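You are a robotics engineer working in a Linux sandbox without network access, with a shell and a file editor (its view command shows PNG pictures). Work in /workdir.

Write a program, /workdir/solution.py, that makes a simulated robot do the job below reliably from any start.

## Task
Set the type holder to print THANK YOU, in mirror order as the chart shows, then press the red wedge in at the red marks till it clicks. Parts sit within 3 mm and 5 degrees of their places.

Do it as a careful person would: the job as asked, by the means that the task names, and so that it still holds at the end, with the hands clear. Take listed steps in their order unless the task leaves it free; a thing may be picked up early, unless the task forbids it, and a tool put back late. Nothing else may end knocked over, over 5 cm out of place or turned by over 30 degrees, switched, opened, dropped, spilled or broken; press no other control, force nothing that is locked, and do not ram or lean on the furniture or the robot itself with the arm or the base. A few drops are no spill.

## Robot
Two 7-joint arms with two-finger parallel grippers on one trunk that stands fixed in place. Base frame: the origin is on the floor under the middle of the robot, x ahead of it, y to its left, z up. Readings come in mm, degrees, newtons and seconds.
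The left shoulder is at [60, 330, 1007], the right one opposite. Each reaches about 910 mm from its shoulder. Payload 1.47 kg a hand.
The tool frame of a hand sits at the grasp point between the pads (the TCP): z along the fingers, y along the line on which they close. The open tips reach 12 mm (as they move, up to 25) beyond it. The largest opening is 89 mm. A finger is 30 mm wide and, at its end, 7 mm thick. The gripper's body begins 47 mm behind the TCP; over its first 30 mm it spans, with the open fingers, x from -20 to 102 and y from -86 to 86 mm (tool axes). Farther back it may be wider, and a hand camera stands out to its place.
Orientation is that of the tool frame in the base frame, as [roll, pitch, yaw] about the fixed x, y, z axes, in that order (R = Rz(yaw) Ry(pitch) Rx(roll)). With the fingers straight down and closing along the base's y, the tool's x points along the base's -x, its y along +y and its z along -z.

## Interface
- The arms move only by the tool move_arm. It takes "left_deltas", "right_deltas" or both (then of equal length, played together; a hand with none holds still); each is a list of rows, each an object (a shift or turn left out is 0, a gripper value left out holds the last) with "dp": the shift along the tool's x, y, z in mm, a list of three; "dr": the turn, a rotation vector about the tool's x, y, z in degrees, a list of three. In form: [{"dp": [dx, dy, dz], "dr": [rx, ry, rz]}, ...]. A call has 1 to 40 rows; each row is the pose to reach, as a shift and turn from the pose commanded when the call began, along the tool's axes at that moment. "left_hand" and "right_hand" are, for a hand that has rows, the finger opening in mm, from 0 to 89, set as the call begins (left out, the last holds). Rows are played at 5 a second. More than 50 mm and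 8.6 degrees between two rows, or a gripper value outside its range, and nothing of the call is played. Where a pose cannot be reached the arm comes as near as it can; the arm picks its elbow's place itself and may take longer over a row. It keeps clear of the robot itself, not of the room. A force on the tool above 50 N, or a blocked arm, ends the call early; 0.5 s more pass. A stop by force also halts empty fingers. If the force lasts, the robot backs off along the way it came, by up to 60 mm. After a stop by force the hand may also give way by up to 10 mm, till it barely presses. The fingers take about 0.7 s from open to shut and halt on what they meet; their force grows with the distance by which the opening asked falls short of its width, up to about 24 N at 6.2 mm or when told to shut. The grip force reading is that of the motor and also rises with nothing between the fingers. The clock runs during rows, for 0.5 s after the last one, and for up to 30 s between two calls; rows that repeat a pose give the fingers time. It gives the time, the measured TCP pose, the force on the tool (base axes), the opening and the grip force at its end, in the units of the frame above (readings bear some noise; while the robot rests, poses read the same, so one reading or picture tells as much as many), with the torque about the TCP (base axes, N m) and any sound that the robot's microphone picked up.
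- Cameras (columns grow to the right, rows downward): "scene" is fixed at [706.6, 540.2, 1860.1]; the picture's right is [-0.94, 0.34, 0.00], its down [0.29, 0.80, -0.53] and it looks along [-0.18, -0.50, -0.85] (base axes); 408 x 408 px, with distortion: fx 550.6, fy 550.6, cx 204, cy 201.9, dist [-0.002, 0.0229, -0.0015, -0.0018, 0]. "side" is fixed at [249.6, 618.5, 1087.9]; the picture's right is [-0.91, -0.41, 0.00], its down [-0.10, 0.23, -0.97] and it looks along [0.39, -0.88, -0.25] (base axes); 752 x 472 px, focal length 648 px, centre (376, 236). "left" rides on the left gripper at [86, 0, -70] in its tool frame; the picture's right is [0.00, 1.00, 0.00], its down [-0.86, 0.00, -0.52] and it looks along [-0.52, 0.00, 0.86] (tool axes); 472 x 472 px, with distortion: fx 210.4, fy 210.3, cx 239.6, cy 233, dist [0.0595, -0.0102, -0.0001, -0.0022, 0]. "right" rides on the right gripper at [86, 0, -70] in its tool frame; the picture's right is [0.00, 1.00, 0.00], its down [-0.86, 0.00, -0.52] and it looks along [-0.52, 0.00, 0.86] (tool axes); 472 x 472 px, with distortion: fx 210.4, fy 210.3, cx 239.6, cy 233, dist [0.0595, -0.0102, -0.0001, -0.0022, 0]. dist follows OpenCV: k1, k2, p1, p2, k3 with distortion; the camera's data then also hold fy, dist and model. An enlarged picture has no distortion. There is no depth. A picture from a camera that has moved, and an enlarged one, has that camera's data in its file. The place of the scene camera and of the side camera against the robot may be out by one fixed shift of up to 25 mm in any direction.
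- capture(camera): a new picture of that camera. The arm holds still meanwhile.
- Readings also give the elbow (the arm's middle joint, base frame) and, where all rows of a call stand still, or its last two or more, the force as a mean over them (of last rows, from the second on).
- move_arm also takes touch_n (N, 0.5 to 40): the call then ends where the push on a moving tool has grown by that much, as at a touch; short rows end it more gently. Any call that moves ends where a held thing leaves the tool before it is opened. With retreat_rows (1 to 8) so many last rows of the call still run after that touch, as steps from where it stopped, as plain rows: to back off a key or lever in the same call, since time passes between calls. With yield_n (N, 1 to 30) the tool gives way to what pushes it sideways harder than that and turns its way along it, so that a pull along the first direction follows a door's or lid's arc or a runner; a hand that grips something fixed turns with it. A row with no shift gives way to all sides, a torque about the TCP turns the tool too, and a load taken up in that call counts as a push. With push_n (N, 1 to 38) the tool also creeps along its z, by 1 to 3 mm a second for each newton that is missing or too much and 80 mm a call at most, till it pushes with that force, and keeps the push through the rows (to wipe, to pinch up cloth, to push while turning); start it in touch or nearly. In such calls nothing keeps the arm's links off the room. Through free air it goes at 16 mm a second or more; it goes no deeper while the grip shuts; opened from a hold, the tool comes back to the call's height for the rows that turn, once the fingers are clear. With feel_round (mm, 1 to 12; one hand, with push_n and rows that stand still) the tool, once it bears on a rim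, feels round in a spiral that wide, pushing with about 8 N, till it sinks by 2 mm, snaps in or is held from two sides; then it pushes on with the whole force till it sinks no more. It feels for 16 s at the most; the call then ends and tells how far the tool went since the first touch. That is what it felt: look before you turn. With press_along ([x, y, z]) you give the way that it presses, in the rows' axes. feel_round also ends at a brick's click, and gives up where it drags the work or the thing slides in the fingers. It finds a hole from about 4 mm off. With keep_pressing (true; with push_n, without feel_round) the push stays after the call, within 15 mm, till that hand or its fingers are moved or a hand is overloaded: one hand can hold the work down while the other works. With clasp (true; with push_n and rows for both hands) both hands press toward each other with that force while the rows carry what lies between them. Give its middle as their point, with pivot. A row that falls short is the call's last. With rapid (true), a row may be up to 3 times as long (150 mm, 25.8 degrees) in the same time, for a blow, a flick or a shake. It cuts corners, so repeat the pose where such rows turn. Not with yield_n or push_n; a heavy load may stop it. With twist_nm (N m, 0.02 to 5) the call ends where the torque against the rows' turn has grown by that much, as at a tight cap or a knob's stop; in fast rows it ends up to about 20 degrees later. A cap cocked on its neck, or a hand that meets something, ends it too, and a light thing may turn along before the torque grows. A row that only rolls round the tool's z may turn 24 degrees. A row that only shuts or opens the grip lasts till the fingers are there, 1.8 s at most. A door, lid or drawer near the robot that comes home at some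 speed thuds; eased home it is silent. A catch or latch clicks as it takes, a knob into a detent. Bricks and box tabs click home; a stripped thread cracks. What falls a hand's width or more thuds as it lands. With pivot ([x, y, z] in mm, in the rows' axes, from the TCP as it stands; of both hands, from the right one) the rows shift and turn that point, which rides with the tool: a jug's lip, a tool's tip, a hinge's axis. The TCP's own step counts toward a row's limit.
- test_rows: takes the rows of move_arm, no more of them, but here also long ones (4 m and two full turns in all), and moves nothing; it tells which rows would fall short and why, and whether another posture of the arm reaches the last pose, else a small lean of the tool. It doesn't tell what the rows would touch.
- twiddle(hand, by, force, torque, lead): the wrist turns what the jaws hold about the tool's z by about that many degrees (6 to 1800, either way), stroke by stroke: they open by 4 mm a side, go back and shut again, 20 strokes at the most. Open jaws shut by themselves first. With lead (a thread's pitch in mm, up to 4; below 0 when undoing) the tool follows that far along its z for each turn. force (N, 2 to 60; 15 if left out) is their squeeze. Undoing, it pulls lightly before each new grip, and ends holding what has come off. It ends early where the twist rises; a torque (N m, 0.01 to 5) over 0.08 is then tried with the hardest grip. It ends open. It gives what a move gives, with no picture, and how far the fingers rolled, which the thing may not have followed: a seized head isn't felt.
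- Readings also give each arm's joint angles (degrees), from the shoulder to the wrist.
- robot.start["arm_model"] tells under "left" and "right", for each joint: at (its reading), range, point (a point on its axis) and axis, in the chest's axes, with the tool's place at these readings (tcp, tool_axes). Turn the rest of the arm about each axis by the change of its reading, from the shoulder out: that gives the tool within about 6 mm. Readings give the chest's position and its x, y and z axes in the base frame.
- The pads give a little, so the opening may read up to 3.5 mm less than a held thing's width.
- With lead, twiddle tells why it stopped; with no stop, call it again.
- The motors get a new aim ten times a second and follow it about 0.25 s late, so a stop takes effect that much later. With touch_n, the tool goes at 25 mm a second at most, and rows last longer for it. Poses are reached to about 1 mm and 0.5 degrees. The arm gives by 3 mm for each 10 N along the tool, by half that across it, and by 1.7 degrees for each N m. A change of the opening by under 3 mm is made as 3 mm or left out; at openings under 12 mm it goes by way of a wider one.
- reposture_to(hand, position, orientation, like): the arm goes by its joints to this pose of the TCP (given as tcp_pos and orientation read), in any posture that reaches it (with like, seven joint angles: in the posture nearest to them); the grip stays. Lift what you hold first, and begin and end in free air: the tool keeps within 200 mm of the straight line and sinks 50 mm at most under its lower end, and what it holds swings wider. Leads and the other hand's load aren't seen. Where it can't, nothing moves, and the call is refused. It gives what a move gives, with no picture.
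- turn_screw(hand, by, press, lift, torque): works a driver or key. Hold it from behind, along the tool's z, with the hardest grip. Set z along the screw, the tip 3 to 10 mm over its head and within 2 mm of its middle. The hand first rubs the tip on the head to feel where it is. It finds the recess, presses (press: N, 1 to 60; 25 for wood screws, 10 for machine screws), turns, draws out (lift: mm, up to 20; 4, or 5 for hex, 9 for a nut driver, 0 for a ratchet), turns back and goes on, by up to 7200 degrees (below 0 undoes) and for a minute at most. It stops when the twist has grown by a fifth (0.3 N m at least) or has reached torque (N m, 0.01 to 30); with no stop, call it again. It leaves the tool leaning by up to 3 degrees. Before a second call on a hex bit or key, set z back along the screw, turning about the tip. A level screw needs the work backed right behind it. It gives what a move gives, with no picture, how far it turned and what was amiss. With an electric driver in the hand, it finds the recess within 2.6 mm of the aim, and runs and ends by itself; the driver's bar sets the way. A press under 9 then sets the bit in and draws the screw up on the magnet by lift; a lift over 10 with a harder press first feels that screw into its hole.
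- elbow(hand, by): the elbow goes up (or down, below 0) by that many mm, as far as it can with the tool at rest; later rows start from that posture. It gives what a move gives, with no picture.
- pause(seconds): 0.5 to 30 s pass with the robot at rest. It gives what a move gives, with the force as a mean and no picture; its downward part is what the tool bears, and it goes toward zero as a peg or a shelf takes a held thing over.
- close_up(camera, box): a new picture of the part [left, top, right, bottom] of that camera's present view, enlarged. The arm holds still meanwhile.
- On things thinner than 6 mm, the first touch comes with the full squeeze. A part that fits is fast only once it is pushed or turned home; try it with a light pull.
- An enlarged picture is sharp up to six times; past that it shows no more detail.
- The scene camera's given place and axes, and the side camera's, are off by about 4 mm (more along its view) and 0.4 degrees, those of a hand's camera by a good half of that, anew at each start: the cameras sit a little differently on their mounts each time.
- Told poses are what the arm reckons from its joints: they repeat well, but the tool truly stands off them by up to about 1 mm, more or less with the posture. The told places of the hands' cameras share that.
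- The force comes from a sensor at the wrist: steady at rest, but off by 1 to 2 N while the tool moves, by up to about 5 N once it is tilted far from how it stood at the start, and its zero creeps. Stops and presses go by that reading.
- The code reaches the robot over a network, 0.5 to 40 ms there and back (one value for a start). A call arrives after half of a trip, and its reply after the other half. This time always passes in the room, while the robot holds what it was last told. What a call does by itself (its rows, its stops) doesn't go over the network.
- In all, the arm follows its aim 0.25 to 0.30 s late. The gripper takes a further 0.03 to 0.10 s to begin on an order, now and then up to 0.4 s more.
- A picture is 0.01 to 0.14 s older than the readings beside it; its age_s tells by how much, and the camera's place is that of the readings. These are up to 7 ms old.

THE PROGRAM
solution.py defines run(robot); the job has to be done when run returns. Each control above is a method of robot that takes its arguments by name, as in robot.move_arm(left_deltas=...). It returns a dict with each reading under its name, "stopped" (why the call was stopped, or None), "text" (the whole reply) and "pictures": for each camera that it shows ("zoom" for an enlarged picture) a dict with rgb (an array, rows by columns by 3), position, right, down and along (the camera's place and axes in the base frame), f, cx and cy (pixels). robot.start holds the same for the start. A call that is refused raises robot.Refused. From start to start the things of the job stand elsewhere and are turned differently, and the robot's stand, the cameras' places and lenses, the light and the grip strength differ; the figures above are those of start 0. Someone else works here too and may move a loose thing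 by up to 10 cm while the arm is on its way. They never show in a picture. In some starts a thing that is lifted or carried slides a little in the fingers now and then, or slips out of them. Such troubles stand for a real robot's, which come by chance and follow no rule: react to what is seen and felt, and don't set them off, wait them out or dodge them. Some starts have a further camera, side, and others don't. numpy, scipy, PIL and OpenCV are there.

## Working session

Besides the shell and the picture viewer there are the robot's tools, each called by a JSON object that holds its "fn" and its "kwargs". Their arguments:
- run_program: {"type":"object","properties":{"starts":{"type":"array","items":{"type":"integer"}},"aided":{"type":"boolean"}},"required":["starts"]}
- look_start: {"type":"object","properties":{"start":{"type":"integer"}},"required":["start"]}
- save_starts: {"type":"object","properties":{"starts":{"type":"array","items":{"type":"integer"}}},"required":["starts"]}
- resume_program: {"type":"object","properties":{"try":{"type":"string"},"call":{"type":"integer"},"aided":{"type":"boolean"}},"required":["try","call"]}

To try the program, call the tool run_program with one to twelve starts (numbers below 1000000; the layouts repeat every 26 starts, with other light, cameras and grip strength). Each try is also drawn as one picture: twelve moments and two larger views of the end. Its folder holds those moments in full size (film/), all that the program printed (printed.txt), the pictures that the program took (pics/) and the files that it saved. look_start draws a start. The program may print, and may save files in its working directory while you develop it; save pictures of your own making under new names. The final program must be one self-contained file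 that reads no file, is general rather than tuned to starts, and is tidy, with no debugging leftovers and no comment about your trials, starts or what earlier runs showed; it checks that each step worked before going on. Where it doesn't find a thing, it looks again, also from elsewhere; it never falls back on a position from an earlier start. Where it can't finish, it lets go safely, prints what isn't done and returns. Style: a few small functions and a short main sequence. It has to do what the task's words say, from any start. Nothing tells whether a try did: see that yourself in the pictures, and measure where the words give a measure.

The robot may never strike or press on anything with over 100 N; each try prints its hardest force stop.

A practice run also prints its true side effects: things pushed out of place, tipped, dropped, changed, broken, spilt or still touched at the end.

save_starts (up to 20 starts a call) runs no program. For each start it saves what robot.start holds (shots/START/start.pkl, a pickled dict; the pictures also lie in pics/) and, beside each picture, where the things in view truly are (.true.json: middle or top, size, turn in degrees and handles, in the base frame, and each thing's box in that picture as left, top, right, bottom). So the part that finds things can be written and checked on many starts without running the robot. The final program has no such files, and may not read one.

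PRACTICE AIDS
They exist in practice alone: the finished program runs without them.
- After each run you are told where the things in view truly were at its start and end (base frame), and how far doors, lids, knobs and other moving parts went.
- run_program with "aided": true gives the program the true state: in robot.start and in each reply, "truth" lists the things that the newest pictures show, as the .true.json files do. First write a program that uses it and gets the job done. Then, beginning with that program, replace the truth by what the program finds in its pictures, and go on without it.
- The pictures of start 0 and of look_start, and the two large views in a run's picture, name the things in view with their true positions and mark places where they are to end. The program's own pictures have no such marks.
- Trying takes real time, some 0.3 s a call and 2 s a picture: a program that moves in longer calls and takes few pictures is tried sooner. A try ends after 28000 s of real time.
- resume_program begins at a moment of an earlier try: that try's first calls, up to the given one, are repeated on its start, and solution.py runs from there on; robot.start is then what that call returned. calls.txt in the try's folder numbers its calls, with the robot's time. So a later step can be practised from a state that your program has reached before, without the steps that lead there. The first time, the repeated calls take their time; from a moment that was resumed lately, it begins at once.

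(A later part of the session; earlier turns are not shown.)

```bash
cd /workdir; cat src/a_geom.py src/b_parts.py src/c_view.py src/d_arm.py
```

```text
"""Set the type holder to print THANK YOU and lock the line with the red wedge.

Lengths are mm, angles degrees, poses 4x4 matrices in the base frame. A piece's frame sits at its
middle, with x along the line of type and z toward its printing face (the wedge: toward its head).
The holder's frame sits at the middle of its top, with x toward the red marks.
"""
import functools
import itertools

import cv2
import numpy as np
from numpy.linalg import inv, norm
from scipy.spatial import ConvexHull
from scipy.spatial.transform import Rotation


class Trouble(Exception):
    """A step did not work."""


# ---------------------------------------------------------------- geometry

def frame(axes, origin):
    T = np.eye(4)
    T[:3, :3], T[:3, 3] = axes, origin
    return T


def pose(x=0, y=0, z=0, yaw=0, pitch=0, roll=0):
    return frame(Rotation.from_euler('xyz', [roll, pitch, yaw], degrees=True).as_matrix(), [x, y, z])


def apply(T, points):
    return np.asarray(points, float) @ T[:3, :3].T + T[:3, 3]


def unit(v):
    return v / (norm(v, axis=-1, keepdims=True) + 1e-9)


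def turn_of(T):
    return Rotation.from_matrix(T[:3, :3]).as_rotvec(degrees=True)


def yaw_of(T):
    return np.degrees(np.arctan2(T[1, 0], T[0, 0]))


def apart(A, B):
    """The distance and the angle between two poses."""
    return norm(A[:3, 3] - B[:3, 3]), norm(turn_of(inv(A) @ B))


def agree(A, B, distance, angle):
    return all(np.less(apart(A, B), (distance, angle)))


def grid(*ticks):
    return np.array(list(itertools.product(*ticks)), float)


def spread(low, high, step):
    return np.linspace(low, high, int(np.ceil(norm(np.subtract(high, low)) / step)) + 1)


def skin(spans, step):
    """Points all over the surface of a box."""
    points = grid(*(spread(low, high, step) for low, high in spans))
    return points[np.isclose(points[:, :, None], spans).any((1, 2))]


class Solid:
    """A convex body, given by its corners."""

    def __init__(self, *corners):
        self.corners = np.vstack(corners)
        self.planes = np.unique(ConvexHull(self.corners).equations.round(6), axis=0)

    def moved(self, T):
        return Solid(apply(T, self.corners))

    def heights(self, points):
        """How far the points lie outside each face."""
        return points @ self.planes[:, :3].T + self.planes[:, 3]

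    def distance(self, points):
        return self.heights(points).max(-1)

    def hides(self, eye, points):
        """Whether the lines of sight to the points pass through the body."""
        first, last = self.heights(eye) + 0.05, self.heights(points) + 0.05
        crossing = first / (first - last + 1e-9)
        enters = np.where(first > last, crossing, 0).max(-1)
        leaves = np.where(first < last, crossing, 1).min(-1)
        return np.maximum(enters, 0) < np.minimum(leaves, 1)

    def edges(self):
        """Points along the edges, each with its edge's direction."""
        on_face, rows = abs(self.heights(self.corners)) < 0.01, []
        for a, b in itertools.combinations(on_face.T, 2):
            if (a & b).sum() == 2:
                start, end = self.corners[a & b]
                rows += [(point, unit(end - start)) for point in spread(start, end, 1.5)[1:-1]]
        return np.array(rows)


def box(*spans):
    return Solid(grid(*spans))


def outline(solids, eye):
    """The edge points of a group of solids that can be seen from the eye."""
    edges = np.vstack([solid.edges for solid in solids])
    return edges[~np.any([solid.hides(eye, edges[:, 0]) for solid in solids], axis=0)]


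# ---------------------------------------------------------------- the parts

HOLDER_TOP = 773
BOARD_TOP, TABLE_TOP, CHANNEL_FLOOR = -24, -33, -10
BOARD = box((-280, 280), (-75, 165), (TABLE_TOP, BOARD_TOP))
HOLDER = box((-104, 104), (-21, 21), (BOARD_TOP, 0))
HOLDER_WALLS = [box((-104, 104), (-21, 21), (BOARD_TOP, CHANNEL_FLOOR)),
                *(box((-104, 104), span, (BOARD_TOP, 0)) for span in ((-21, -11.4), (11.4, 21))),
                *(box(span, (-21, 21), (BOARD_TOP, 0)) for span in ((-104, -94), (94, 104)))]
RED_MARKS = [box((82, 102), (side * 13.7, side * 20.7), (-1, 0.1)) for side in (-1, 1)]
HOLDER_RIM = np.vstack([solid.edges[solid.edges[:, 0, 2] > -0.01] for solid in (HOLDER, *RED_MARKS)])
CHART = Solid(grid((-125, 125), (80, 160), [BOARD_TOP]), grid((-125, 125), [160], [58]))
TABLE_EDGE = -146
TABLE = box((-900, 366), (TABLE_EDGE, 259), (-100, TABLE_TOP))
NEIGHBOUR = [box((-900, -323), (-125, 215), (TABLE_TOP, -15)), box((-900, -338), (-110, 200), (TABLE_TOP, -8)),
             box((-900, -425), (100, 259), (TABLE_TOP, 260))]
WALLS = [box((375, 900), (-900, 900), (-800, 900)), box((-900, 900), (268, 900), (-800, 900))]
DOWNWARD = pose(roll=180)


class Shape:
    """A kind of loose piece: its size, and its solids, of which the last is the brightly coloured one."""

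    def __init__(self, size, *solids):
        self.size, self.solids = np.array(size), solids
        self.hull = Solid(*(solid.corners for solid in solids))
        self.points = np.vstack([self.hull.corners, self.hull.edges[::2, 0]])

    def outline(self, eye):
        return outline(self.solids, eye)


BLOCK = Shape((16, 22, 27), box((-7.8, 7.8), (-10.85, 10.85), (-13.4, 10.4)), box((-7, 7), (-10, 10), (10.2, 13.5)))
WEDGE = Shape((12, 22, 24), Solid(grid((-6, 6), (-11, 11), (-5, 11.6)), grid((-3.5, 3.5), (-10, 10), [-12])))

LINE = ['flower', 'U', 'O', 'Y', 'heart', 'K', 'N', 'A', 'H', 'T', 'flower']
SIGNS = sorted({*LINE, 'E', 'R', 'S'})
SLOTS = [pose(-86 + 16 * index, 0, CHANNEL_FLOOR + 13.5) for index in range(len(LINE))]
WEDGE_SLOT = pose(88, 0, CHANNEL_FLOOR + 12)


# ---------------------------------------------------------------- pictures

class View:
    """An enlarged picture, in log colours, with its camera's pose."""

    def __init__(self, picture, correction=np.eye(4)):
        self.colours = np.log(cv2.GaussianBlur(picture['rgb'].astype(np.float32), (0, 0), 0.8) + 6)
        self.axes = np.array([picture['right'], picture['down'], picture['along']]) @ correction[:3, :3].T
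        self.eye = apply(correction, picture['position'])
        self.focal, self.centre = picture['f'], np.array([picture['cx'], picture['cy']])

    def pixels(self, points):
        local = (points - self.eye) @ self.axes.T
        return self.centre + self.focal * local[..., :2] / np.maximum(local[..., 2:], 1e-3)

    def scale(self, point):
        """Pixels to the millimetre at a point."""
        return self.focal / ((point - self.eye) @ self.axes[2])

    def shows(self, points):
        pixels = self.pixels(points)
        return ((pixels > 2) & (pixels < self.colours.shape[0] - 3)).all(-1)

    def on_level(self, pixel, height):
        ray = np.append((pixel - self.centre) / self.focal, 1) @ self.axes
        return self.eye + ray * (height - self.eye[2]) / ray[2]

    def sample(self, points):
        """The colours at a table of points."""
        return cv2.remap(self.colours, self.pixels(points).astype(np.float32), None, cv2.INTER_LINEAR,
                         borderMode=cv2.BORDER_REPLICATE)

    def flatten(self, T, xs, ys):
        """The picture as it would lie on the xy plane of the frame T."""
        return self.sample(apply(T, np.dstack(np.broadcast_arrays(xs[None, :], ys[:, None], 0))))


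def warmth(colours):
    return colours[..., 0] - colours[..., 2]


def redness(colours):
    """Below zero for wood, near zero for grey and for the printing pads, far above for red."""
    return colours[..., 0] - 2 * colours[..., 1] + colours[..., 2]


def edge_offsets(view, points, along, reach):
    """For points on edges: the way across the edge, how far that way the colours step, and how clearly."""
    across, offsets = unit(np.cross(points - view.eye, along)), np.linspace(-reach, reach, 21)
    probes, half = points[:, None] + offsets[:, None] * across[:, None], max(0.3, reach / 6) * across[:, None]
    steps = norm(sum(view.sample(probes + slide + half) - view.sample(probes + slide - half)
                     for slide in np.multiply.outer((-0.5, 0, 0.5), along[:, None])), axis=-1) / 3
    peaks = (steps / (steps.max(1, keepdims=True) + 1e-6) * np.exp(-0.5 * (offsets / reach) ** 2)) ** 12
    return across, peaks @ offsets / (peaks.sum(1) + 1e-12), np.minimum(np.ptp(steps, axis=1) / 0.12, 1)


def fit_edges(view, edges_from, T, freedoms, reaches, blinds=()):
    """Pull a model onto the edges in a view. Returns the share of its edges that were found, and its pose.

    edges_from(eye) gives the model's edge points that face the eye, and the blinds may hide some of these.
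    The rows of freedoms are the motions (shift, turn) that the model may make.
    """
    for reach in reaches:
        edges = edges_from(apply(inv(T), view.eye))
        points = apply(T, edges[:, 0])
        seen = np.all([view.shows(points), *(~blind.hides(view.eye, points) for blind in blinds)], axis=0)
        if seen.sum() < 20:
            return 0, T
        across, offsets, weights = edge_offsets(view, points[seen], edges[seen, 1] @ T[:3, :3].T, reach)
        rows, motion = np.hstack([across, np.cross(points[seen] - T[:3, 3], across)]) @ freedoms.T, np.zeros(len(freedoms))
        for scale in (1, 0.7, 0.5):
            trust = weights / (1 + ((offsets - rows @ motion) / (scale * reach)) ** 2) ** 2
            motion = np.linalg.solve((rows.T * trust) @ rows + 0.05 * np.eye(len(motion)), (rows.T * trust) @ offsets)
        shift, turn = np.split(motion @ freedoms, 2)
        T = frame(Rotation.from_rotvec(turn).as_matrix() @ T[:3, :3], T[:3, 3] + shift)
    return trust.mean(), T


def best(scored):
    return max(scored, key=lambda entry: entry[0])


GOOD_FIT = 0.6
SLIDING, TUMBLING = np.eye(6)[[0, 1, 5]], np.eye(6)[[0, 1, 3, 4, 5]]


def shifts_and_turn(axis):
    return np.vstack([np.eye(6)[:3], np.append((0, 0, 0), axis)])


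def match_holder(view, guess, reach, step, yaws):
    """Search a picture for the holder's colours: grey on wood, with two red marks. Returns a score and a pose."""
    xs, ys = np.arange(-124, 125, step), np.arange(-44, 45, step)
    plan = np.dstack(np.broadcast_arrays(xs[None, :], ys[:, None], -0.5))
    model = np.where((HOLDER.distance(plan) < 0)[..., None], (0.2, 0), (1, -0.3))
    model[np.any([mark.distance(plan) < 0 for mark in RED_MARKS], axis=0)] = (1.2, 1.2)
    found = []
    for yaw in yaws:
        T = guess @ pose(yaw=yaw)
        colours = view.flatten(T, np.arange(-124 - reach, 125 + reach, step), np.arange(-44 - reach, 45 + reach, step))
        tones = np.dstack([warmth(colours), redness(colours)]).clip(-0.5, 1.2)
        _, score, _, place = cv2.minMaxLoc(cv2.matchTemplate(tones, model.astype(np.float32), cv2.TM_CCOEFF_NORMED))
        found.append((score, T @ pose(*(np.array(place) * step - reach))))
    return best(found)


# ---------------------------------------------------------------- the arms

CAMERA = pose(86, 0, -70) @ frame([[0, -0.856, -0.517], [1, 0, 0], [0, -0.517, 0.856]], 0)
HAND_BODY = np.vstack([skin(spans, 12) for spans in (
    ((-26, 26), (-51, 51), (-75, -46)), ((-37, 37), (-51, 51), (-150, -75)), ((-56, -32), (-16, 16), (-122, -83)),
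    ((75, 104), (-13, 13), (-100, -68)), ((104, 110), (-13, 13), (-92, -80)), ((37, 75), (-6, 6), (-125, -100)))])
NO_LOAD = np.zeros((0, 3))


def tip_length(opening):
    return np.interp(opening, (0, 22, 32, 45, 60, 89), (24.3, 25, 24.8, 23.3, 21.3, 12))


@functools.cache
def finger_points(opening):
    inner, tip = opening / 2, tip_length(opening)
    finger = np.vstack([skin(((-15, 15), (inner, inner + 7.4), (tip - 44, tip)), 4),
                        skin(((-8.5, 8.5), (inner + 7, inner + 13), (tip - 44, tip - 10)), 5),
                        skin(((-13, 13), (inner, inner + 30), (tip - 60, tip - 44)), 8),
                        skin(((-13, 13), (inner + 30, inner + 52), (tip - 85, tip - 58)), 8)])
    return np.vstack([finger, finger * (1, -1, 1)])


def gap(points, solids):
    return np.min([solid.distance(points) for solid in solids], axis=0)


def hand_gap(T, opening, solids):
    """The room left round the hand; its body is given 6 mm more than the fingers."""
    return min(gap(apply(T, finger_points(opening)), solids).min(), gap(apply(T, HAND_BODY), solids).min() - 6)


class Arm:
    """One arm with its gripper and its camera."""

    def __init__(self, robot, side, bench):
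        self.robot, self.side, self.bench = robot, side, bench
        model = robot.start['arm_model'][side]
        chest = frame(np.transpose(robot.start['chest axes']), robot.start['chest position'])
        self.stance, self.limits = np.array(model['at']), np.array(model['range'])
        self.pivots, self.axes = apply(chest, model['point']), unit(np.array(model['axis']) @ chest[:3, :3].T)
        self.stance_tool = chest @ frame(np.transpose(model['tool_axes']), model['tcp'])
        self.rest = pose(*self.pivots[0] + (330, 50, 20), yaw=90) @ DOWNWARD
        self.ahead = pose(540, 0.2 * self.pivots[0, 1], self.rest[2, 3], yaw=90) @ DOWNWARD
        self.berth = box((-65, 120), (-70, 70), (-330, 30)).moved(self.rest)
        self.mount_error, self.calibrated, self.load, self.caution = np.eye(4), False, None, 0
        self.read(robot.start)
        self.aim = self.tool

    def read(self, reply):
        angles = Rotation.from_euler('xyz', reply[f'{self.side}_orientation'], degrees=True)
        self.tool = frame(angles.as_matrix(), reply[f'{self.side}_tcp_pos'])
        self.joints = np.array(reply[f'{self.side}_joint angles'])
        self.opening = reply[f'{self.side}_grip_width']
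        return reply

    def chain(self, joints):
        """For rows of joint angles: the tool poses, and each joint's point and axis."""
        T, pivots, axes = np.tile(np.eye(4), (len(joints), 1, 1)), [], []
        for pivot, axis, angles in zip(self.pivots, self.axes, (joints - self.stance).T):
            pivots.append(T[:, :3, :3] @ pivot + T[:, :3, 3])
            axes.append(T[:, :3, :3] @ axis)
            step = np.tile(np.eye(4), (len(joints), 1, 1))
            step[:, :3, :3] = Rotation.from_rotvec(np.outer(angles, axis), degrees=True).as_matrix()
            step[:, :3, 3] = pivot - step[:, :3, :3] @ pivot
            T = T @ step
        return T @ self.stance_tool, np.stack(pivots, 1), np.stack(axes, 1)

    def adjust(self, joints, tools):
        """Bring rows of joint angles onto tool poses, keeping the elbow's swing. Returns them, and which are usable."""
        joints, moving = np.array(joints, float), [0, 1, 3, 4, 5, 6]
        for _ in range(30):
            present, pivots, axes = self.chain(joints)
            turns = Rotation.from_matrix(tools[..., :3, :3] @ present[:, :3, :3].transpose(0, 2, 1)).as_rotvec()
            error = np.hstack([(tools[..., :3, 3] - present[:, :3, 3]) / 300, turns])
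            reached = norm(error, axis=1) < 1e-3
            if reached.all():
                break
            J = np.dstack([np.cross(axes, present[:, None, :3, 3] - pivots) / 300, axes])[:, moving]
            step = np.linalg.solve(J @ J.transpose(0, 2, 1) + 2e-3 * np.eye(6), J @ error[..., None])[..., 0]
            joints[:, moving] += np.degrees(step / np.maximum(1, abs(step).max(1, keepdims=True) / 0.5))
        joints = (joints + 180) % 360 - 180
        in_range = ((joints > self.limits[:, 0] + 6) & (joints < self.limits[:, 1] - 6)).all(1)
        return joints, reached & in_range & (joints[:, 3] > 40)

    def limb_gap(self, joints):
        """For rows of joint angles: the room left round elbow, forearm and wrist, taken as a string of balls."""
        tools, pivots, axes = self.chain(joints)
        outward = np.sign(self.pivots[0, 1]) * axes
        elbow, wrist, flange = pivots[:, 3], pivots[:, 5], tools[:, :3, 3] - 160 * tools[:, :3, 2]
        balls = [(elbow, 62), (elbow + 75 * outward[:, 3], 62), (wrist, 48), (wrist + 62 * outward[:, 5], 47),
                 (flange, 50), (flange - 50 * tools[:, :3, 2], 44), (flange - 95 * tools[:, :3, 2], 46),
                 (0.3 * elbow + 0.7 * wrist + 55 * outward[:, 5], 52), (0.6 * elbow + 0.4 * wrist, 75)]
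        solids = self.bench.fixtures + [other.berth for other in self.bench.arms if other is not self]
        return np.min([gap(centres, solids) - radius for centres, radius in balls], axis=0) - self.caution

    def posture(self, T):
        """Joint angles that reach T with the arm clear of the room, or None."""
        offset = T[:3, 3] - 150 * T[:3, 2] - self.pivots[0]
        bearing = np.degrees(np.arctan2(offset[1], offset[0])) * self.axes[0, 2]
        joints, usable = self.adjust([[bearing, 10, swing, 100, 0, 60, 0] for swing in (0, 20, -20, 40, -40)], T)
        joints = joints[usable & (abs(joints[:, 5]) > 10)]
        room = self.limb_gap(joints) if len(joints) else [0]
        return joints[np.argmax(np.minimum(room, 30))] if max(room) > 5 else None

    def is_free(self, start, end, load, is_last):
        """Whether a sweep keeps arm, hand and load 5 mm clear, or as clear as at its start or at the way's end."""
        joints, carried = spread(start, end, 3), np.vstack([finger_points(round(self.opening)), HAND_BODY, load])
        swept = np.array([apply(T, carried) for T in self.chain(joints)[0]])
        rooms = np.array([self.limb_gap(joints) + 3, gap(swept, self.bench.solids()).min(1)])
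        needed = np.clip(rooms[:, -1] - 1, 0.5, 5) if is_last else 5
        return all(rooms.min(1) > np.minimum(needed, rooms[:, 0] - 1))

    def route(self, goal, load=NO_LOAD):
        """Postures that lead to the goal in free sweeps of the joints, directly or over raised points; or none."""
        def raised(T):
            inward = unit((self.rest - T)[:3, 3] * (1, 1, 0))
            return [pose(z=45) @ T, pose(*40 * inward + (0, 0, 110)) @ T, pose(*130 * inward + (0, 0, 130)) @ T]

        @functools.cache
        def stop(index):
            return self.joints if index < 0 else self.posture([*vias, goal][index])

        @functools.cache
        def free(a, b):
            return stop(b) is not None and self.is_free(stop(a), stop(b), load, b == len(vias))

        vias = [self.aim, *raised(self.aim), self.ahead, self.rest, *raised(goal)[::-1]]
        for count in range(0 if stop(len(vias)) is None else 5):
            for chosen in itertools.combinations(range(len(vias)), count):
                stops = (-1, *chosen, len(vias))
                if all(free(a, b) for a, b in itertools.pairwise(stops)):
                    return [stop(index) for index in stops]
        return []

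    def escort(self, goal, load, track):
        """Postures that take the load along a track of four points and turn it between the middle two; or none."""
        last, stages = self.posture(goal), []
        if last is None:
            return []
        marks = np.hstack([track, [self.joints, self.joints, last, last]])
        for a, b in itertools.pairwise(marks):
            count = np.ceil(max(norm((b - a)[:3]) / 90, abs(b - a)[3:].max() / 40))
            stages += list(np.linspace(a, b, int(count) + 1)[1:])
        places, seeds = np.split(np.array(stages), [3], axis=1)
        tools = self.chain(seeds)[0]
        tools[:, :3, 3] = places - tools[:, :3, :3] @ load.mean(0)
        joints, usable = self.adjust(seeds, tools)
        postures = [self.joints, *joints]
        free = (self.is_free(a, b, load, b is postures[-1]) for a, b in itertools.pairwise(postures))
        return postures if usable.all() and all(free) else []

    def sweep(self, joints, T=None, halvings=2):
        """Turn the joints to a posture, which gives the pose T; by halves if that is refused."""
        T = self.chain(joints[None])[0][0] if T is None else T
        try:
            reply = self.read(self.robot.reposture_to(
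                hand=self.side, position=T[:3, 3].tolist(), like=joints.tolist(),
                orientation=Rotation.from_matrix(T[:3, :3]).as_euler('xyz', degrees=True).tolist()))
        except self.robot.Refused as refusal:
            if not halvings:
                raise Trouble(f'a move was refused: {refusal}') from None
            self.sweep((self.joints + joints) / 2, None, halvings - 1)
            return self.sweep(joints, T, halvings - 1)
        self.aim = self.tool if reply['stopped'] else T
        if reply['stopped']:
            self.caution += 10 * ('blocked' in reply['stopped'])
            raise Trouble(reply['stopped'])
        if abs(self.joints - joints).max() > 35:
            raise Trouble('the arm has taken another posture')

    def travel(self, goal, load=NO_LOAD, tracks=()):
        """Go to a pose through free air, in stages so short that the arm keeps to the way that was checked."""
        postures = next(filter(None, (self.escort(goal, load, track) for track in tracks)), 0) or self.route(goal, load)
        if not postures:
            raise Trouble('there is no free way to a pose')
        stages = []
        for a, b in itertools.pairwise(postures):
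            length = norm(np.diff(self.chain(spread(a, b, 10))[0][:, :3, 3], axis=0), axis=1).sum()
            count = 1 + int(max(length / (120 if len(load) else 300), abs(b - a).max() / 55))
            stages += list(np.linspace(a, b, count + 1)[1:])
        for joints in stages[:-1]:
            self.sweep(joints)
        self.sweep(stages[-1], goal)

    def glide(self, goal, step=20, opening=None, hold=2, **options):
        """Move in a straight line, step mm to a row, then hold still for some rows."""
        change = inv(self.aim) @ goal
        shift, turn = change[:3, 3], turn_of(change)
        count = min(38, max(1, int(np.ceil(max(norm(shift) / step, norm(turn) / 6)))))
        rows = [{'dp': (shift * share).tolist(), 'dr': (turn * share).tolist()}
                for share in np.minimum(np.arange(1, count + hold + 1) / count, 1)]
        if opening is not None:
            options[f'{self.side}_hand'] = float(opening)
        reply = self.read(self.robot.move_arm(**{f'{self.side}_deltas': rows}, **options))
        self.aim = self.tool if reply['stopped'] else goal
        return reply

    def grip(self, opening):
        self.glide(self.aim, opening=opening, hold=4)

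    def picture(self, left, top, size):
        picture = self.robot.close_up(camera=self.side, box=[left, top, left + size, top + size])['pictures']['zoom']
        return View(picture, self.tool @ self.mount_error @ inv(self.tool))

    def close_up(self, point, radius):
        """An enlarged picture of the ball round a point."""
        lens = self.robot.start['pictures'][self.side]
        local = apply(inv(self.tool @ self.mount_error @ CAMERA), point)
        slant = local[:2] / local[2]
        middle = (lens['cx'], lens['cy']) + lens['f'] * slant * (1 + lens['dist'][0] * slant @ slant)
        size = int(np.clip(2 * radius * lens['f'] * norm(local) / local[2] ** 2, 78, 472))
        return self.picture(*np.clip(middle - size / 2, 0, 472 - size).astype(int).tolist(), size)

    def calibrate(self):
        """Find the camera's true place on its mount from the open fingertips, which must show dark on bright."""
        if not self.calibrated:
            inner = self.opening / 2
            marks = np.array([np.array([point, way, outward]) * (1, side, 1) for start, end, way, outward in (
                ((15, inner + 7.4, 4), (15, inner + 7.4, 16), (0, 0, 1), (0, 1, 0)),
                ((15, inner + 3, 18.9), (15, inner + 6.5, 18.9), (0, 1, 0), (0, 0, 1)))
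                for point in np.linspace(start, end, 12) for side in (-1, 1)])
            view = self.close_up(apply(self.tool, (15, 0, 12)), 48)
            share, seen = best(fit_edges(view, lambda eye: marks, self.tool @ pose(y=y), shifts_and_turn(view.axes[2]),
                                         (5, 4, 3, 1.5, 0.8, 0.6)) for y in (0, -3, 3))
            inside, outside = view.sample(apply(seen, [marks[:, 0] - marks[:, 2], marks[:, 0] + marks[:, 2]])).mean(-1)
            if share > 0.96 and (outside - inside).min() > 0.3 and agree(seen, self.tool, 10, 0.9):
                self.mount_error, self.calibrated = inv(seen) @ self.tool, True
        return self.calibrated
```

```bash
cd /workdir; cat src/e_find.py src/f_read.py src/g_bench.py
```

```text
# ---------------------------------------------------------------- finding pieces

RESTING = [pose(yaw=yaw, pitch=pitch, roll=roll) for pitch, roll, turn in (
    (0, 0, 180), (0, 180, 180), (90, 0, 360), (0, 90, 360)) for yaw in range(0, turn, 10)]
LEANING = [pose(yaw=yaw) @ pose(**{axis: angle}) for axis in ('pitch', 'roll') for angle in (25, 67, 113)
           for yaw in range(0, 360, 12)]


def coloured_patches(view, shape, lead):
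    """Outlines of the patches in the colour of the wedge, or of the pads; these are pinker than wood by the lead."""
    colours = cv2.GaussianBlur(view.colours, (0, 0), 0.9)
    orange = colours[..., 0] - colours[..., 1]
    pink = orange - 0.7 * (colours[..., 1] - colours[..., 2])
    wood = np.median(pink[orange >= min(0.17, orange.max())]).clip(-0.09, 0.02)
    mask = np.uint8((pink > 0.4) & (orange > 0.55))
    if shape is BLOCK:
        mask = np.uint8((pink > wood + lead) & (orange > 0.27) & (cv2.dilate(mask, np.ones((11, 11))) == 0))
    return cv2.findContours(mask, cv2.RETR_EXTERNAL, cv2.CHAIN_APPROX_NONE)[0]


def patch_at(view, shape, place, lead):
    """A mask, at half the picture's size, of the most likely coloured patch near a place."""
    scale, mask = view.scale(place), np.zeros(view.colours.shape[:2], np.uint8)

    def merit(patch):
        distance = -min(0, cv2.pointPolygonTest(patch, view.pixels(place).tolist(), True)) / scale
        return min(cv2.contourArea(patch) / scale ** 2, 60) * np.exp(-(distance / 16) ** 2)

    patch = max(coloured_patches(view, shape, lead), key=merit, default=None)
    if patch is not None and merit(patch) > 3:
        cv2.drawContours(mask, [patch], 0, 1, -1)
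    return mask[::2, ::2].copy()


def middle_of(mask):
    moments = cv2.moments(mask)
    return np.array([moments['m10'], moments['m01']]) / (moments['m00'] + 1e-9)


def paint(view, shape, T):
    """Where a piece at the pose T would show its bright colour, at half the picture's size."""
    mask, eye = np.zeros(np.array(view.colours.shape[:2]) // 2, np.uint8), apply(inv(T), view.eye)
    for solid in sorted(shape.solids, key=lambda solid: (solid is shape.solids[-1]) == (eye[2] > 10)):
        corners = cv2.convexHull(np.round(8 * view.pixels(apply(T, solid.corners))).astype(np.int32))
        cv2.fillConvexPoly(mask, corners, int(solid is shape.solids[-1]), shift=4)
    return mask


def overlap(a, b):
    return cv2.countNonZero(a & b) / (cv2.countNonZero(a | b) + 1)


def settle(shape, T, eye, holder):
    """Slide a pose along the line of sight until the piece rests on the lowest level that has room for it."""
    sight = T[:3, 3] - eye
    for level in (TABLE_TOP, BOARD_TOP, CHANNEL_FLOOR, 0):
        drop = holder[2, 3] + level - apply(T, shape.hull.corners)[:, 2].min()
        rested = pose(*sight * drop / sight[2]) @ T
        if gap(apply(inv(holder) @ rested, shape.points), [BOARD, *HOLDER_WALLS]).min() > -2.5:
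            break
    return rested


def fit_to_patch(view, shape, patch, holder, turns, freedoms, guesses, blinds):
    """Try the turns on a coloured patch and refine the best on the edges. Returns a score and a pose.

    A pose counts for more if it agrees with one of the guesses, which come from other views.
    """
    spot = 2 * middle_of(patch)

    def placed(T):
        T = pose(*view.on_level(spot, holder[2, 3] - 15)) @ T
        for _ in range(2):
            shift = view.on_level(spot, T[2, 3]) - view.on_level(2 * middle_of(paint(view, shape, T)), T[2, 3])
            T = settle(shape, pose(*shift) @ T, view.eye, holder)
        return overlap(paint(view, shape, T), patch), T

    def refined(T, reaches):
        share, T = fit_edges(view, shape.outline, T, freedoms, reaches, blinds)
        score = share * view.shows(apply(T, shape.points)).mean() * (0.6 + 0.4 * overlap(paint(view, shape, T), patch))
        T = settle(shape, T, view.eye, holder)
        return score + 0.12 * any(agree(guess, T @ pose(yaw=yaw), 5, 5) for guess in guesses for yaw in (0, 180)), T

    fits = [*((1, T) for T in guesses), *map(placed, turns)]
    for count, reaches in ((24, (2.5, 1.3)), (4, (1.5, 1)), (2, (1, 0.7))):
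        fits = [refined(T, reaches) for _, T in sorted(fits, key=lambda fit: -fit[0])[:count]]
    return best(fits)


def fit_piece(view, shape, place, holder, guesses, blinds):
    """The score and the pose of the piece that a view shows near a place."""
    found = 0, pose(*place)
    for lead, turns, freedoms in ((0.14, RESTING, SLIDING), (0.09, RESTING, SLIDING), (0.14, LEANING, TUMBLING)):
        patch = patch_at(view, shape, place, lead)
        if found[0] < GOOD_FIT and patch.any():
            fit = fit_to_patch(view, shape, patch, holder, turns, freedoms, guesses, blinds)
            found = fit if fit[0] > found[0] + 0.08 else found
    return found


# ---------------------------------------------------------------- reading type

@functools.cache
def stencil(sign):
    """A sign as it stands on a printing face, mirrored, at four pixels to the millimetre."""
    canvas, turn = np.zeros((200, 200), np.uint8), np.linspace(0, 2 * np.pi, 200)
    if sign == 'flower':
        curve = np.array([np.cos(turn), np.sin(turn)]) * (42 + 38 * abs(np.cos(4 * turn)) ** 0.7)
        cv2.circle(cv2.fillPoly(canvas, [(100 + curve.T).astype(np.int32)], 255), (100, 100), 17, 0, -1)
    elif sign == 'heart':
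        curve = np.array([16 * np.sin(turn) ** 3, np.cos(np.outer(turn, (1, 2, 3, 4))) @ (-13, 5, 2, 1)])
        cv2.fillPoly(canvas, [(100 + 5 * curve.T).astype(np.int32)], 255)
    else:
        cv2.putText(canvas, sign, (30, 160), cv2.FONT_HERSHEY_SIMPLEX, 5, 255, 22)
    left, top, width, height = cv2.boundingRect(canvas)
    columns, rows = (41, 46) if sign.isupper() else (48, 48)
    ink = cv2.resize(canvas[top:top + height, left:left + width][:, ::-1], (columns, rows), interpolation=cv2.INTER_AREA)
    return cv2.GaussianBlur(np.pad(ink, ((7, 7), (1, 1))).astype(np.float32), (0, 0), 1.5)


def ink_on(view, face):
    """How dark a face of a block is all over, at four pixels to the millimetre."""
    return -view.flatten(face, np.arange(-7, 7, 0.25), np.arange(9, -9, -0.25))[..., 0]


def likeness(ink, model):
    return cv2.matchTemplate(np.ascontiguousarray(ink), model, cv2.TM_CCOEFF_NORMED).max()


def read_block(view, T):
    """The sign on an upright block or None, its pose with the sign's head toward y, and whether that is certain.

    Letters that look the same upside down are told by the label on their front side.
    """
    turns = T, T @ pose(yaw=180)
    score, sign, turn = max((likeness(ink_on(view, turns[turn] @ pose(z=13.5)), stencil(sign)), sign, turn)
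                            for turn in (0, 1) for sign in SIGNS)
    if score < 0.74:
        return None, T, False
    if sign not in ('H', 'N', 'O'):
        return sign, turns[turn], True
    slant = unit(apply(inv(T), view.eye))[1]
    turn = int(slant > 0)
    ink = ink_on(view, turns[turn] @ pose(0, -10.85, 2.5, roll=90) @ np.diag([-0.8, 0.8, 1, 1]))
    labelled, blank = likeness(ink, stencil(sign)) > 0.65, ink[10:-10, 6:-6].std() < 0.09
    return (sign, turns[turn ^ int(blank)], True) if abs(slant) > 0.25 and labelled != blank else (sign, T, False)


# ---------------------------------------------------------------- the bench

class Piece:
    """A loose piece as last seen. It is known once its sign and its front side have been made out."""

    def __init__(self, shape, T):
        self.shape, self.pose = shape, T
        self.sign, self.known = ('wedge', True) if shape is WEDGE else (None, False)

    @property
    def place(self):
        return self.pose[:3, 3]

    @property
    def upright(self):
        return self.pose[2, 2] > 0.98

    def solid(self):
        return self.shape.hull.moved(self.pose)


class Bench:
    """The two arms, and what they have seen of the holder and the pieces.

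    The line holds the pieces that are set, the leads are places that need a fresh look, and tried
    lists the grasps of the present piece, so that one that has failed is not taken again.
    """

    def __init__(self, robot):
        self.robot, self.holder, self.fixtures = robot, None, []
        self.pieces, self.line, self.leads, self.tried = [], [], [], []
        self.holder_spins = itertools.cycle([(90, 135, 45, 0, 180), (180, 135, 90, 0), (0, 45, 90, 180)])
        self.survey_stands = itertools.cycle([(0, 90), (40, 180), (-40, 0), (20, 270)])
        self.inspection_angles = itertools.cycle([0, 30, -30])
        self.arms = [Arm(robot, side, self) for side in ('right', 'left')]

    def furnish(self, holder, doubt=0):
        """Place the holder and all that stands round it; the walls are taken nearer by the doubt."""
        self.holder = holder
        self.fixtures = [solid.moved(holder) for solid in (BOARD, HOLDER, CHART, TABLE, *NEIGHBOUR)]
        self.fixtures += [wall.moved(holder @ pose(-doubt, -doubt)) for wall in WALLS]

    def solids(self, without=None):
        return self.fixtures + [piece.solid() for piece in self.pieces if piece is not without]

    def on_holder(self, piece):
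        return HOLDER.distance(apply(inv(self.holder), piece.place) * (1, 1, 0)) < 1

    def make_way(self, arm=None):
        """Park the arms, all but one."""
        for other in reversed(self.arms):
            if other is not arm and not agree(other.aim, other.rest, 10, 10):
                other.travel(other.rest)

    def look_at(self, point, distance, sights=(), spins=(0, 180, 90, 135, 45, 270), arms=None):
        """Bring a camera to bear on a point: along one of the sights (bearing, lean), or as steeply as it can."""
        solids, off_the_wall = self.solids(), [(yaw_of(self.holder) + bearing, 40) for bearing in (45, 0)]
        for sight, arm in itertools.product((*sights, 0, 20, 35, *off_the_wall), arms or self.arms):
            outward = point - arm.pivots[0]
            bearing, lean = sight if np.ndim(sight) else (np.degrees(np.arctan2(outward[1], outward[0])), sight)
            for spin in spins:
                slanted = pose(*point, yaw=bearing, pitch=-lean) @ pose(yaw=yaw_of(self.holder) + spin - bearing)
                T = slanted @ pose(-70, 0, distance - 70) @ DOWNWARD
                if hand_gap(T, 60, solids) > 15 and arm.posture(T) is not None:
                    self.make_way(arm)
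                    if arm.route(T):
                        arm.travel(T)
                        arm.grip(60)
                        if arm.calibrate():
                            return arm
        raise Trouble('no camera can be brought to bear on a place')

    def blinds(self, place):
        """What may hide a part of a piece at a place."""
        return ([piece.solid() for piece in self.pieces if 12 < norm(piece.place - place) < 60]
                + [wall.moved(self.holder) for wall in HOLDER_WALLS[1:] if wall.distance(apply(inv(self.holder), place)) < 30])

    def refit_holder(self, view, blinds=()):
        """Adjust the holder's place to the edges of its top."""
        blinds = [*blinds, *(piece.solid() for piece in self.pieces), CHART.moved(self.holder)]
        share, T = fit_edges(view, lambda eye: HOLDER_RIM, self.holder, SLIDING, (3, 2, 1.2, 0.8, 0.6), blinds)
        if share < 0.35:
            raise Trouble('the holder is not where it was')
        self.furnish(T)

    def find_holder(self):
        """Find the holder from afar and then from above, and feel how high it is."""
        picture = self.robot.close_up(camera='scene', box=[0, 0, 408, 408])['pictures']['zoom']
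        self.furnish(match_holder(View(picture), pose(600, -200, HOLDER_TOP), 500, 4, range(0, 360, 5))[1], doubt=25)
        self.make_way()
        arm = self.look_at(self.holder[:3, 3], 290, spins=next(self.holder_spins))
        score, T = match_holder(arm.close_up(self.holder[:3, 3], 170), self.holder, 44, 2, range(-5, 6))
        if score < 0.5:
            raise Trouble('the holder is not to be seen')
        self.furnish(T)
        self.refit_holder(arm.close_up(self.holder[:3, 3], 125))
        arm, over = self.point_at(pose(yaw=90))
        if not arm.glide(pose(z=-10) @ over, step=1, touch_n=3)['stopped']:
            raise Trouble('the holder is not to be felt')
        self.furnish(pose(z=(arm.tool - over)[2, 3]) @ self.holder)
        arm.glide(LIFT @ over)

    def point_at(self, spot):
        """Bring shut fingers close over a spot in the holder's frame. Returns the arm and its pose at the touch."""
        for arm, yaw in itertools.product(self.arms, (0, 180)):
            over = self.holder @ spot @ pose(z=tip_length(0), yaw=yaw) @ DOWNWARD
            if can_reach(arm, over, 0.1):
                self.make_way(arm)
                arm.travel(LIFT @ over)
                arm.grip(0)
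                arm.glide(pose(z=10) @ over, step=10, hold=1)
                return arm, over
        raise Trouble('no hand reaches the holder')

    def study(self, view, shape, place):
        """Enter the piece that a view shows near a place, in the stead of what was thought to be there."""
        guesses = [piece.pose for piece in self.pieces if piece.shape is shape and norm(piece.place - place) < 20]
        score, T = fit_piece(view, shape, place, self.holder, guesses, self.blinds(place))
        if score < 0.5:
            return None
        piece = Piece(shape, T)
        for old in [old for old in self.pieces if norm(old.place - T[:3, 3]) < 10]:
            self.pieces.remove(old)
            for turned in (T, T @ pose(yaw=180)):
                if old.shape is shape and agree(old.pose, turned, 5, 10):
                    piece, old.pose = old, turned
        if piece.upright and not piece.known:
            sign, piece.pose, piece.known = read_block(view, piece.pose)
            piece.sign = sign or piece.sign
        self.pieces.append(piece)
        return piece

    def scan(self, arm, view):
        """Study each coloured patch on the table that is not yet accounted for."""
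        blinds = [solid.moved(self.holder) for solid in (CHART, *NEIGHBOUR, *RED_MARKS)]
        for shape in (BLOCK, WEDGE):
            for patch in coloured_patches(view, shape, 0.14):
                place, foot = (view.on_level(patch.mean((0, 1)), self.holder[2, 3] + z) for z in (-8, TABLE_TOP))
                known = [piece.solid() for piece in self.pieces if piece.known or not piece.upright]
                if (cv2.contourArea(patch) > 12 * view.scale(place) ** 2 and norm((place - view.eye)[:2]) < 280
                        and TABLE.distance(apply(inv(self.holder), foot)) < 12
                        and not any(solid.hides(view.eye, foot) for solid in blinds + known)):
                    self.study(arm.close_up(place, 30), shape, place)

    def look_round(self, place, spin=90):
        """Scan the part of the table round a place."""
        arm = self.look_at(np.append(place[:2], self.holder[2, 3] + BOARD_TOP), 290,
                           spins=spin + np.array([0, 45, -45, 90, -90, 180]))
        for left in (0, 222):
            self.scan(arm, arm.picture(left, 0, 250))

    def survey(self):
        """Look the whole table over, each time from other places."""
        shift, spin = next(self.survey_stands)
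        for x, y in ((240, 90), (240, -80), (0, -50), (-220, -80), (-220, 100)):
            self.look_round(apply(self.holder, (x + shift, y, 0)), spin)

    def inspect(self, piece):
        """Look closely at a piece's top and front, each time from another angle."""
        bearings = sorted(yaw_of(piece.pose) + np.array([-90, 90]) + next(self.inspection_angles),
                          key=lambda bearing: -np.cos(np.radians(bearing)))
        self.confirm(self.look_at(piece.place, 170, [(bearing, 25) for bearing in bearings]), piece)

    def holds(self, piece, slot):
        """Whether a look from the front shows the piece sitting in its slot, the right way round."""
        arm = self.look_at(piece.place, 170, [(yaw_of(self.holder) + 90, 25)], spins=(90, 135, 45, 0, 180))
        view = arm.close_up(piece.place, 30)
        share, T = best(fit_edges(view, piece.shape.outline, self.holder @ slot @ pose(x), SLIDING, (1.5, 1, 0.7),
                                  self.blinds(piece.place)) for x in (0, -2, 2))
        sign, turned, _ = read_block(view, T) if piece.shape is BLOCK else ('wedge', T, True)
        if share < 0.5 or sign != piece.sign:
            return False
        piece.pose = T if sign == 'flower' else turned
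        return agree(piece.pose, self.holder @ slot, 3.5, 5)

    def confirm(self, arm, piece):
        """Make sure that a piece is where it was thought to be, and see what else is round it."""
        found = self.study(arm.close_up(piece.place, 30), piece.shape, piece.place) is piece
        if not found and piece in self.pieces:
            self.pieces.remove(piece)
        self.scan(arm, arm.close_up(piece.place, 90))
        if not found:
            raise Trouble('a piece is not where it was')
```

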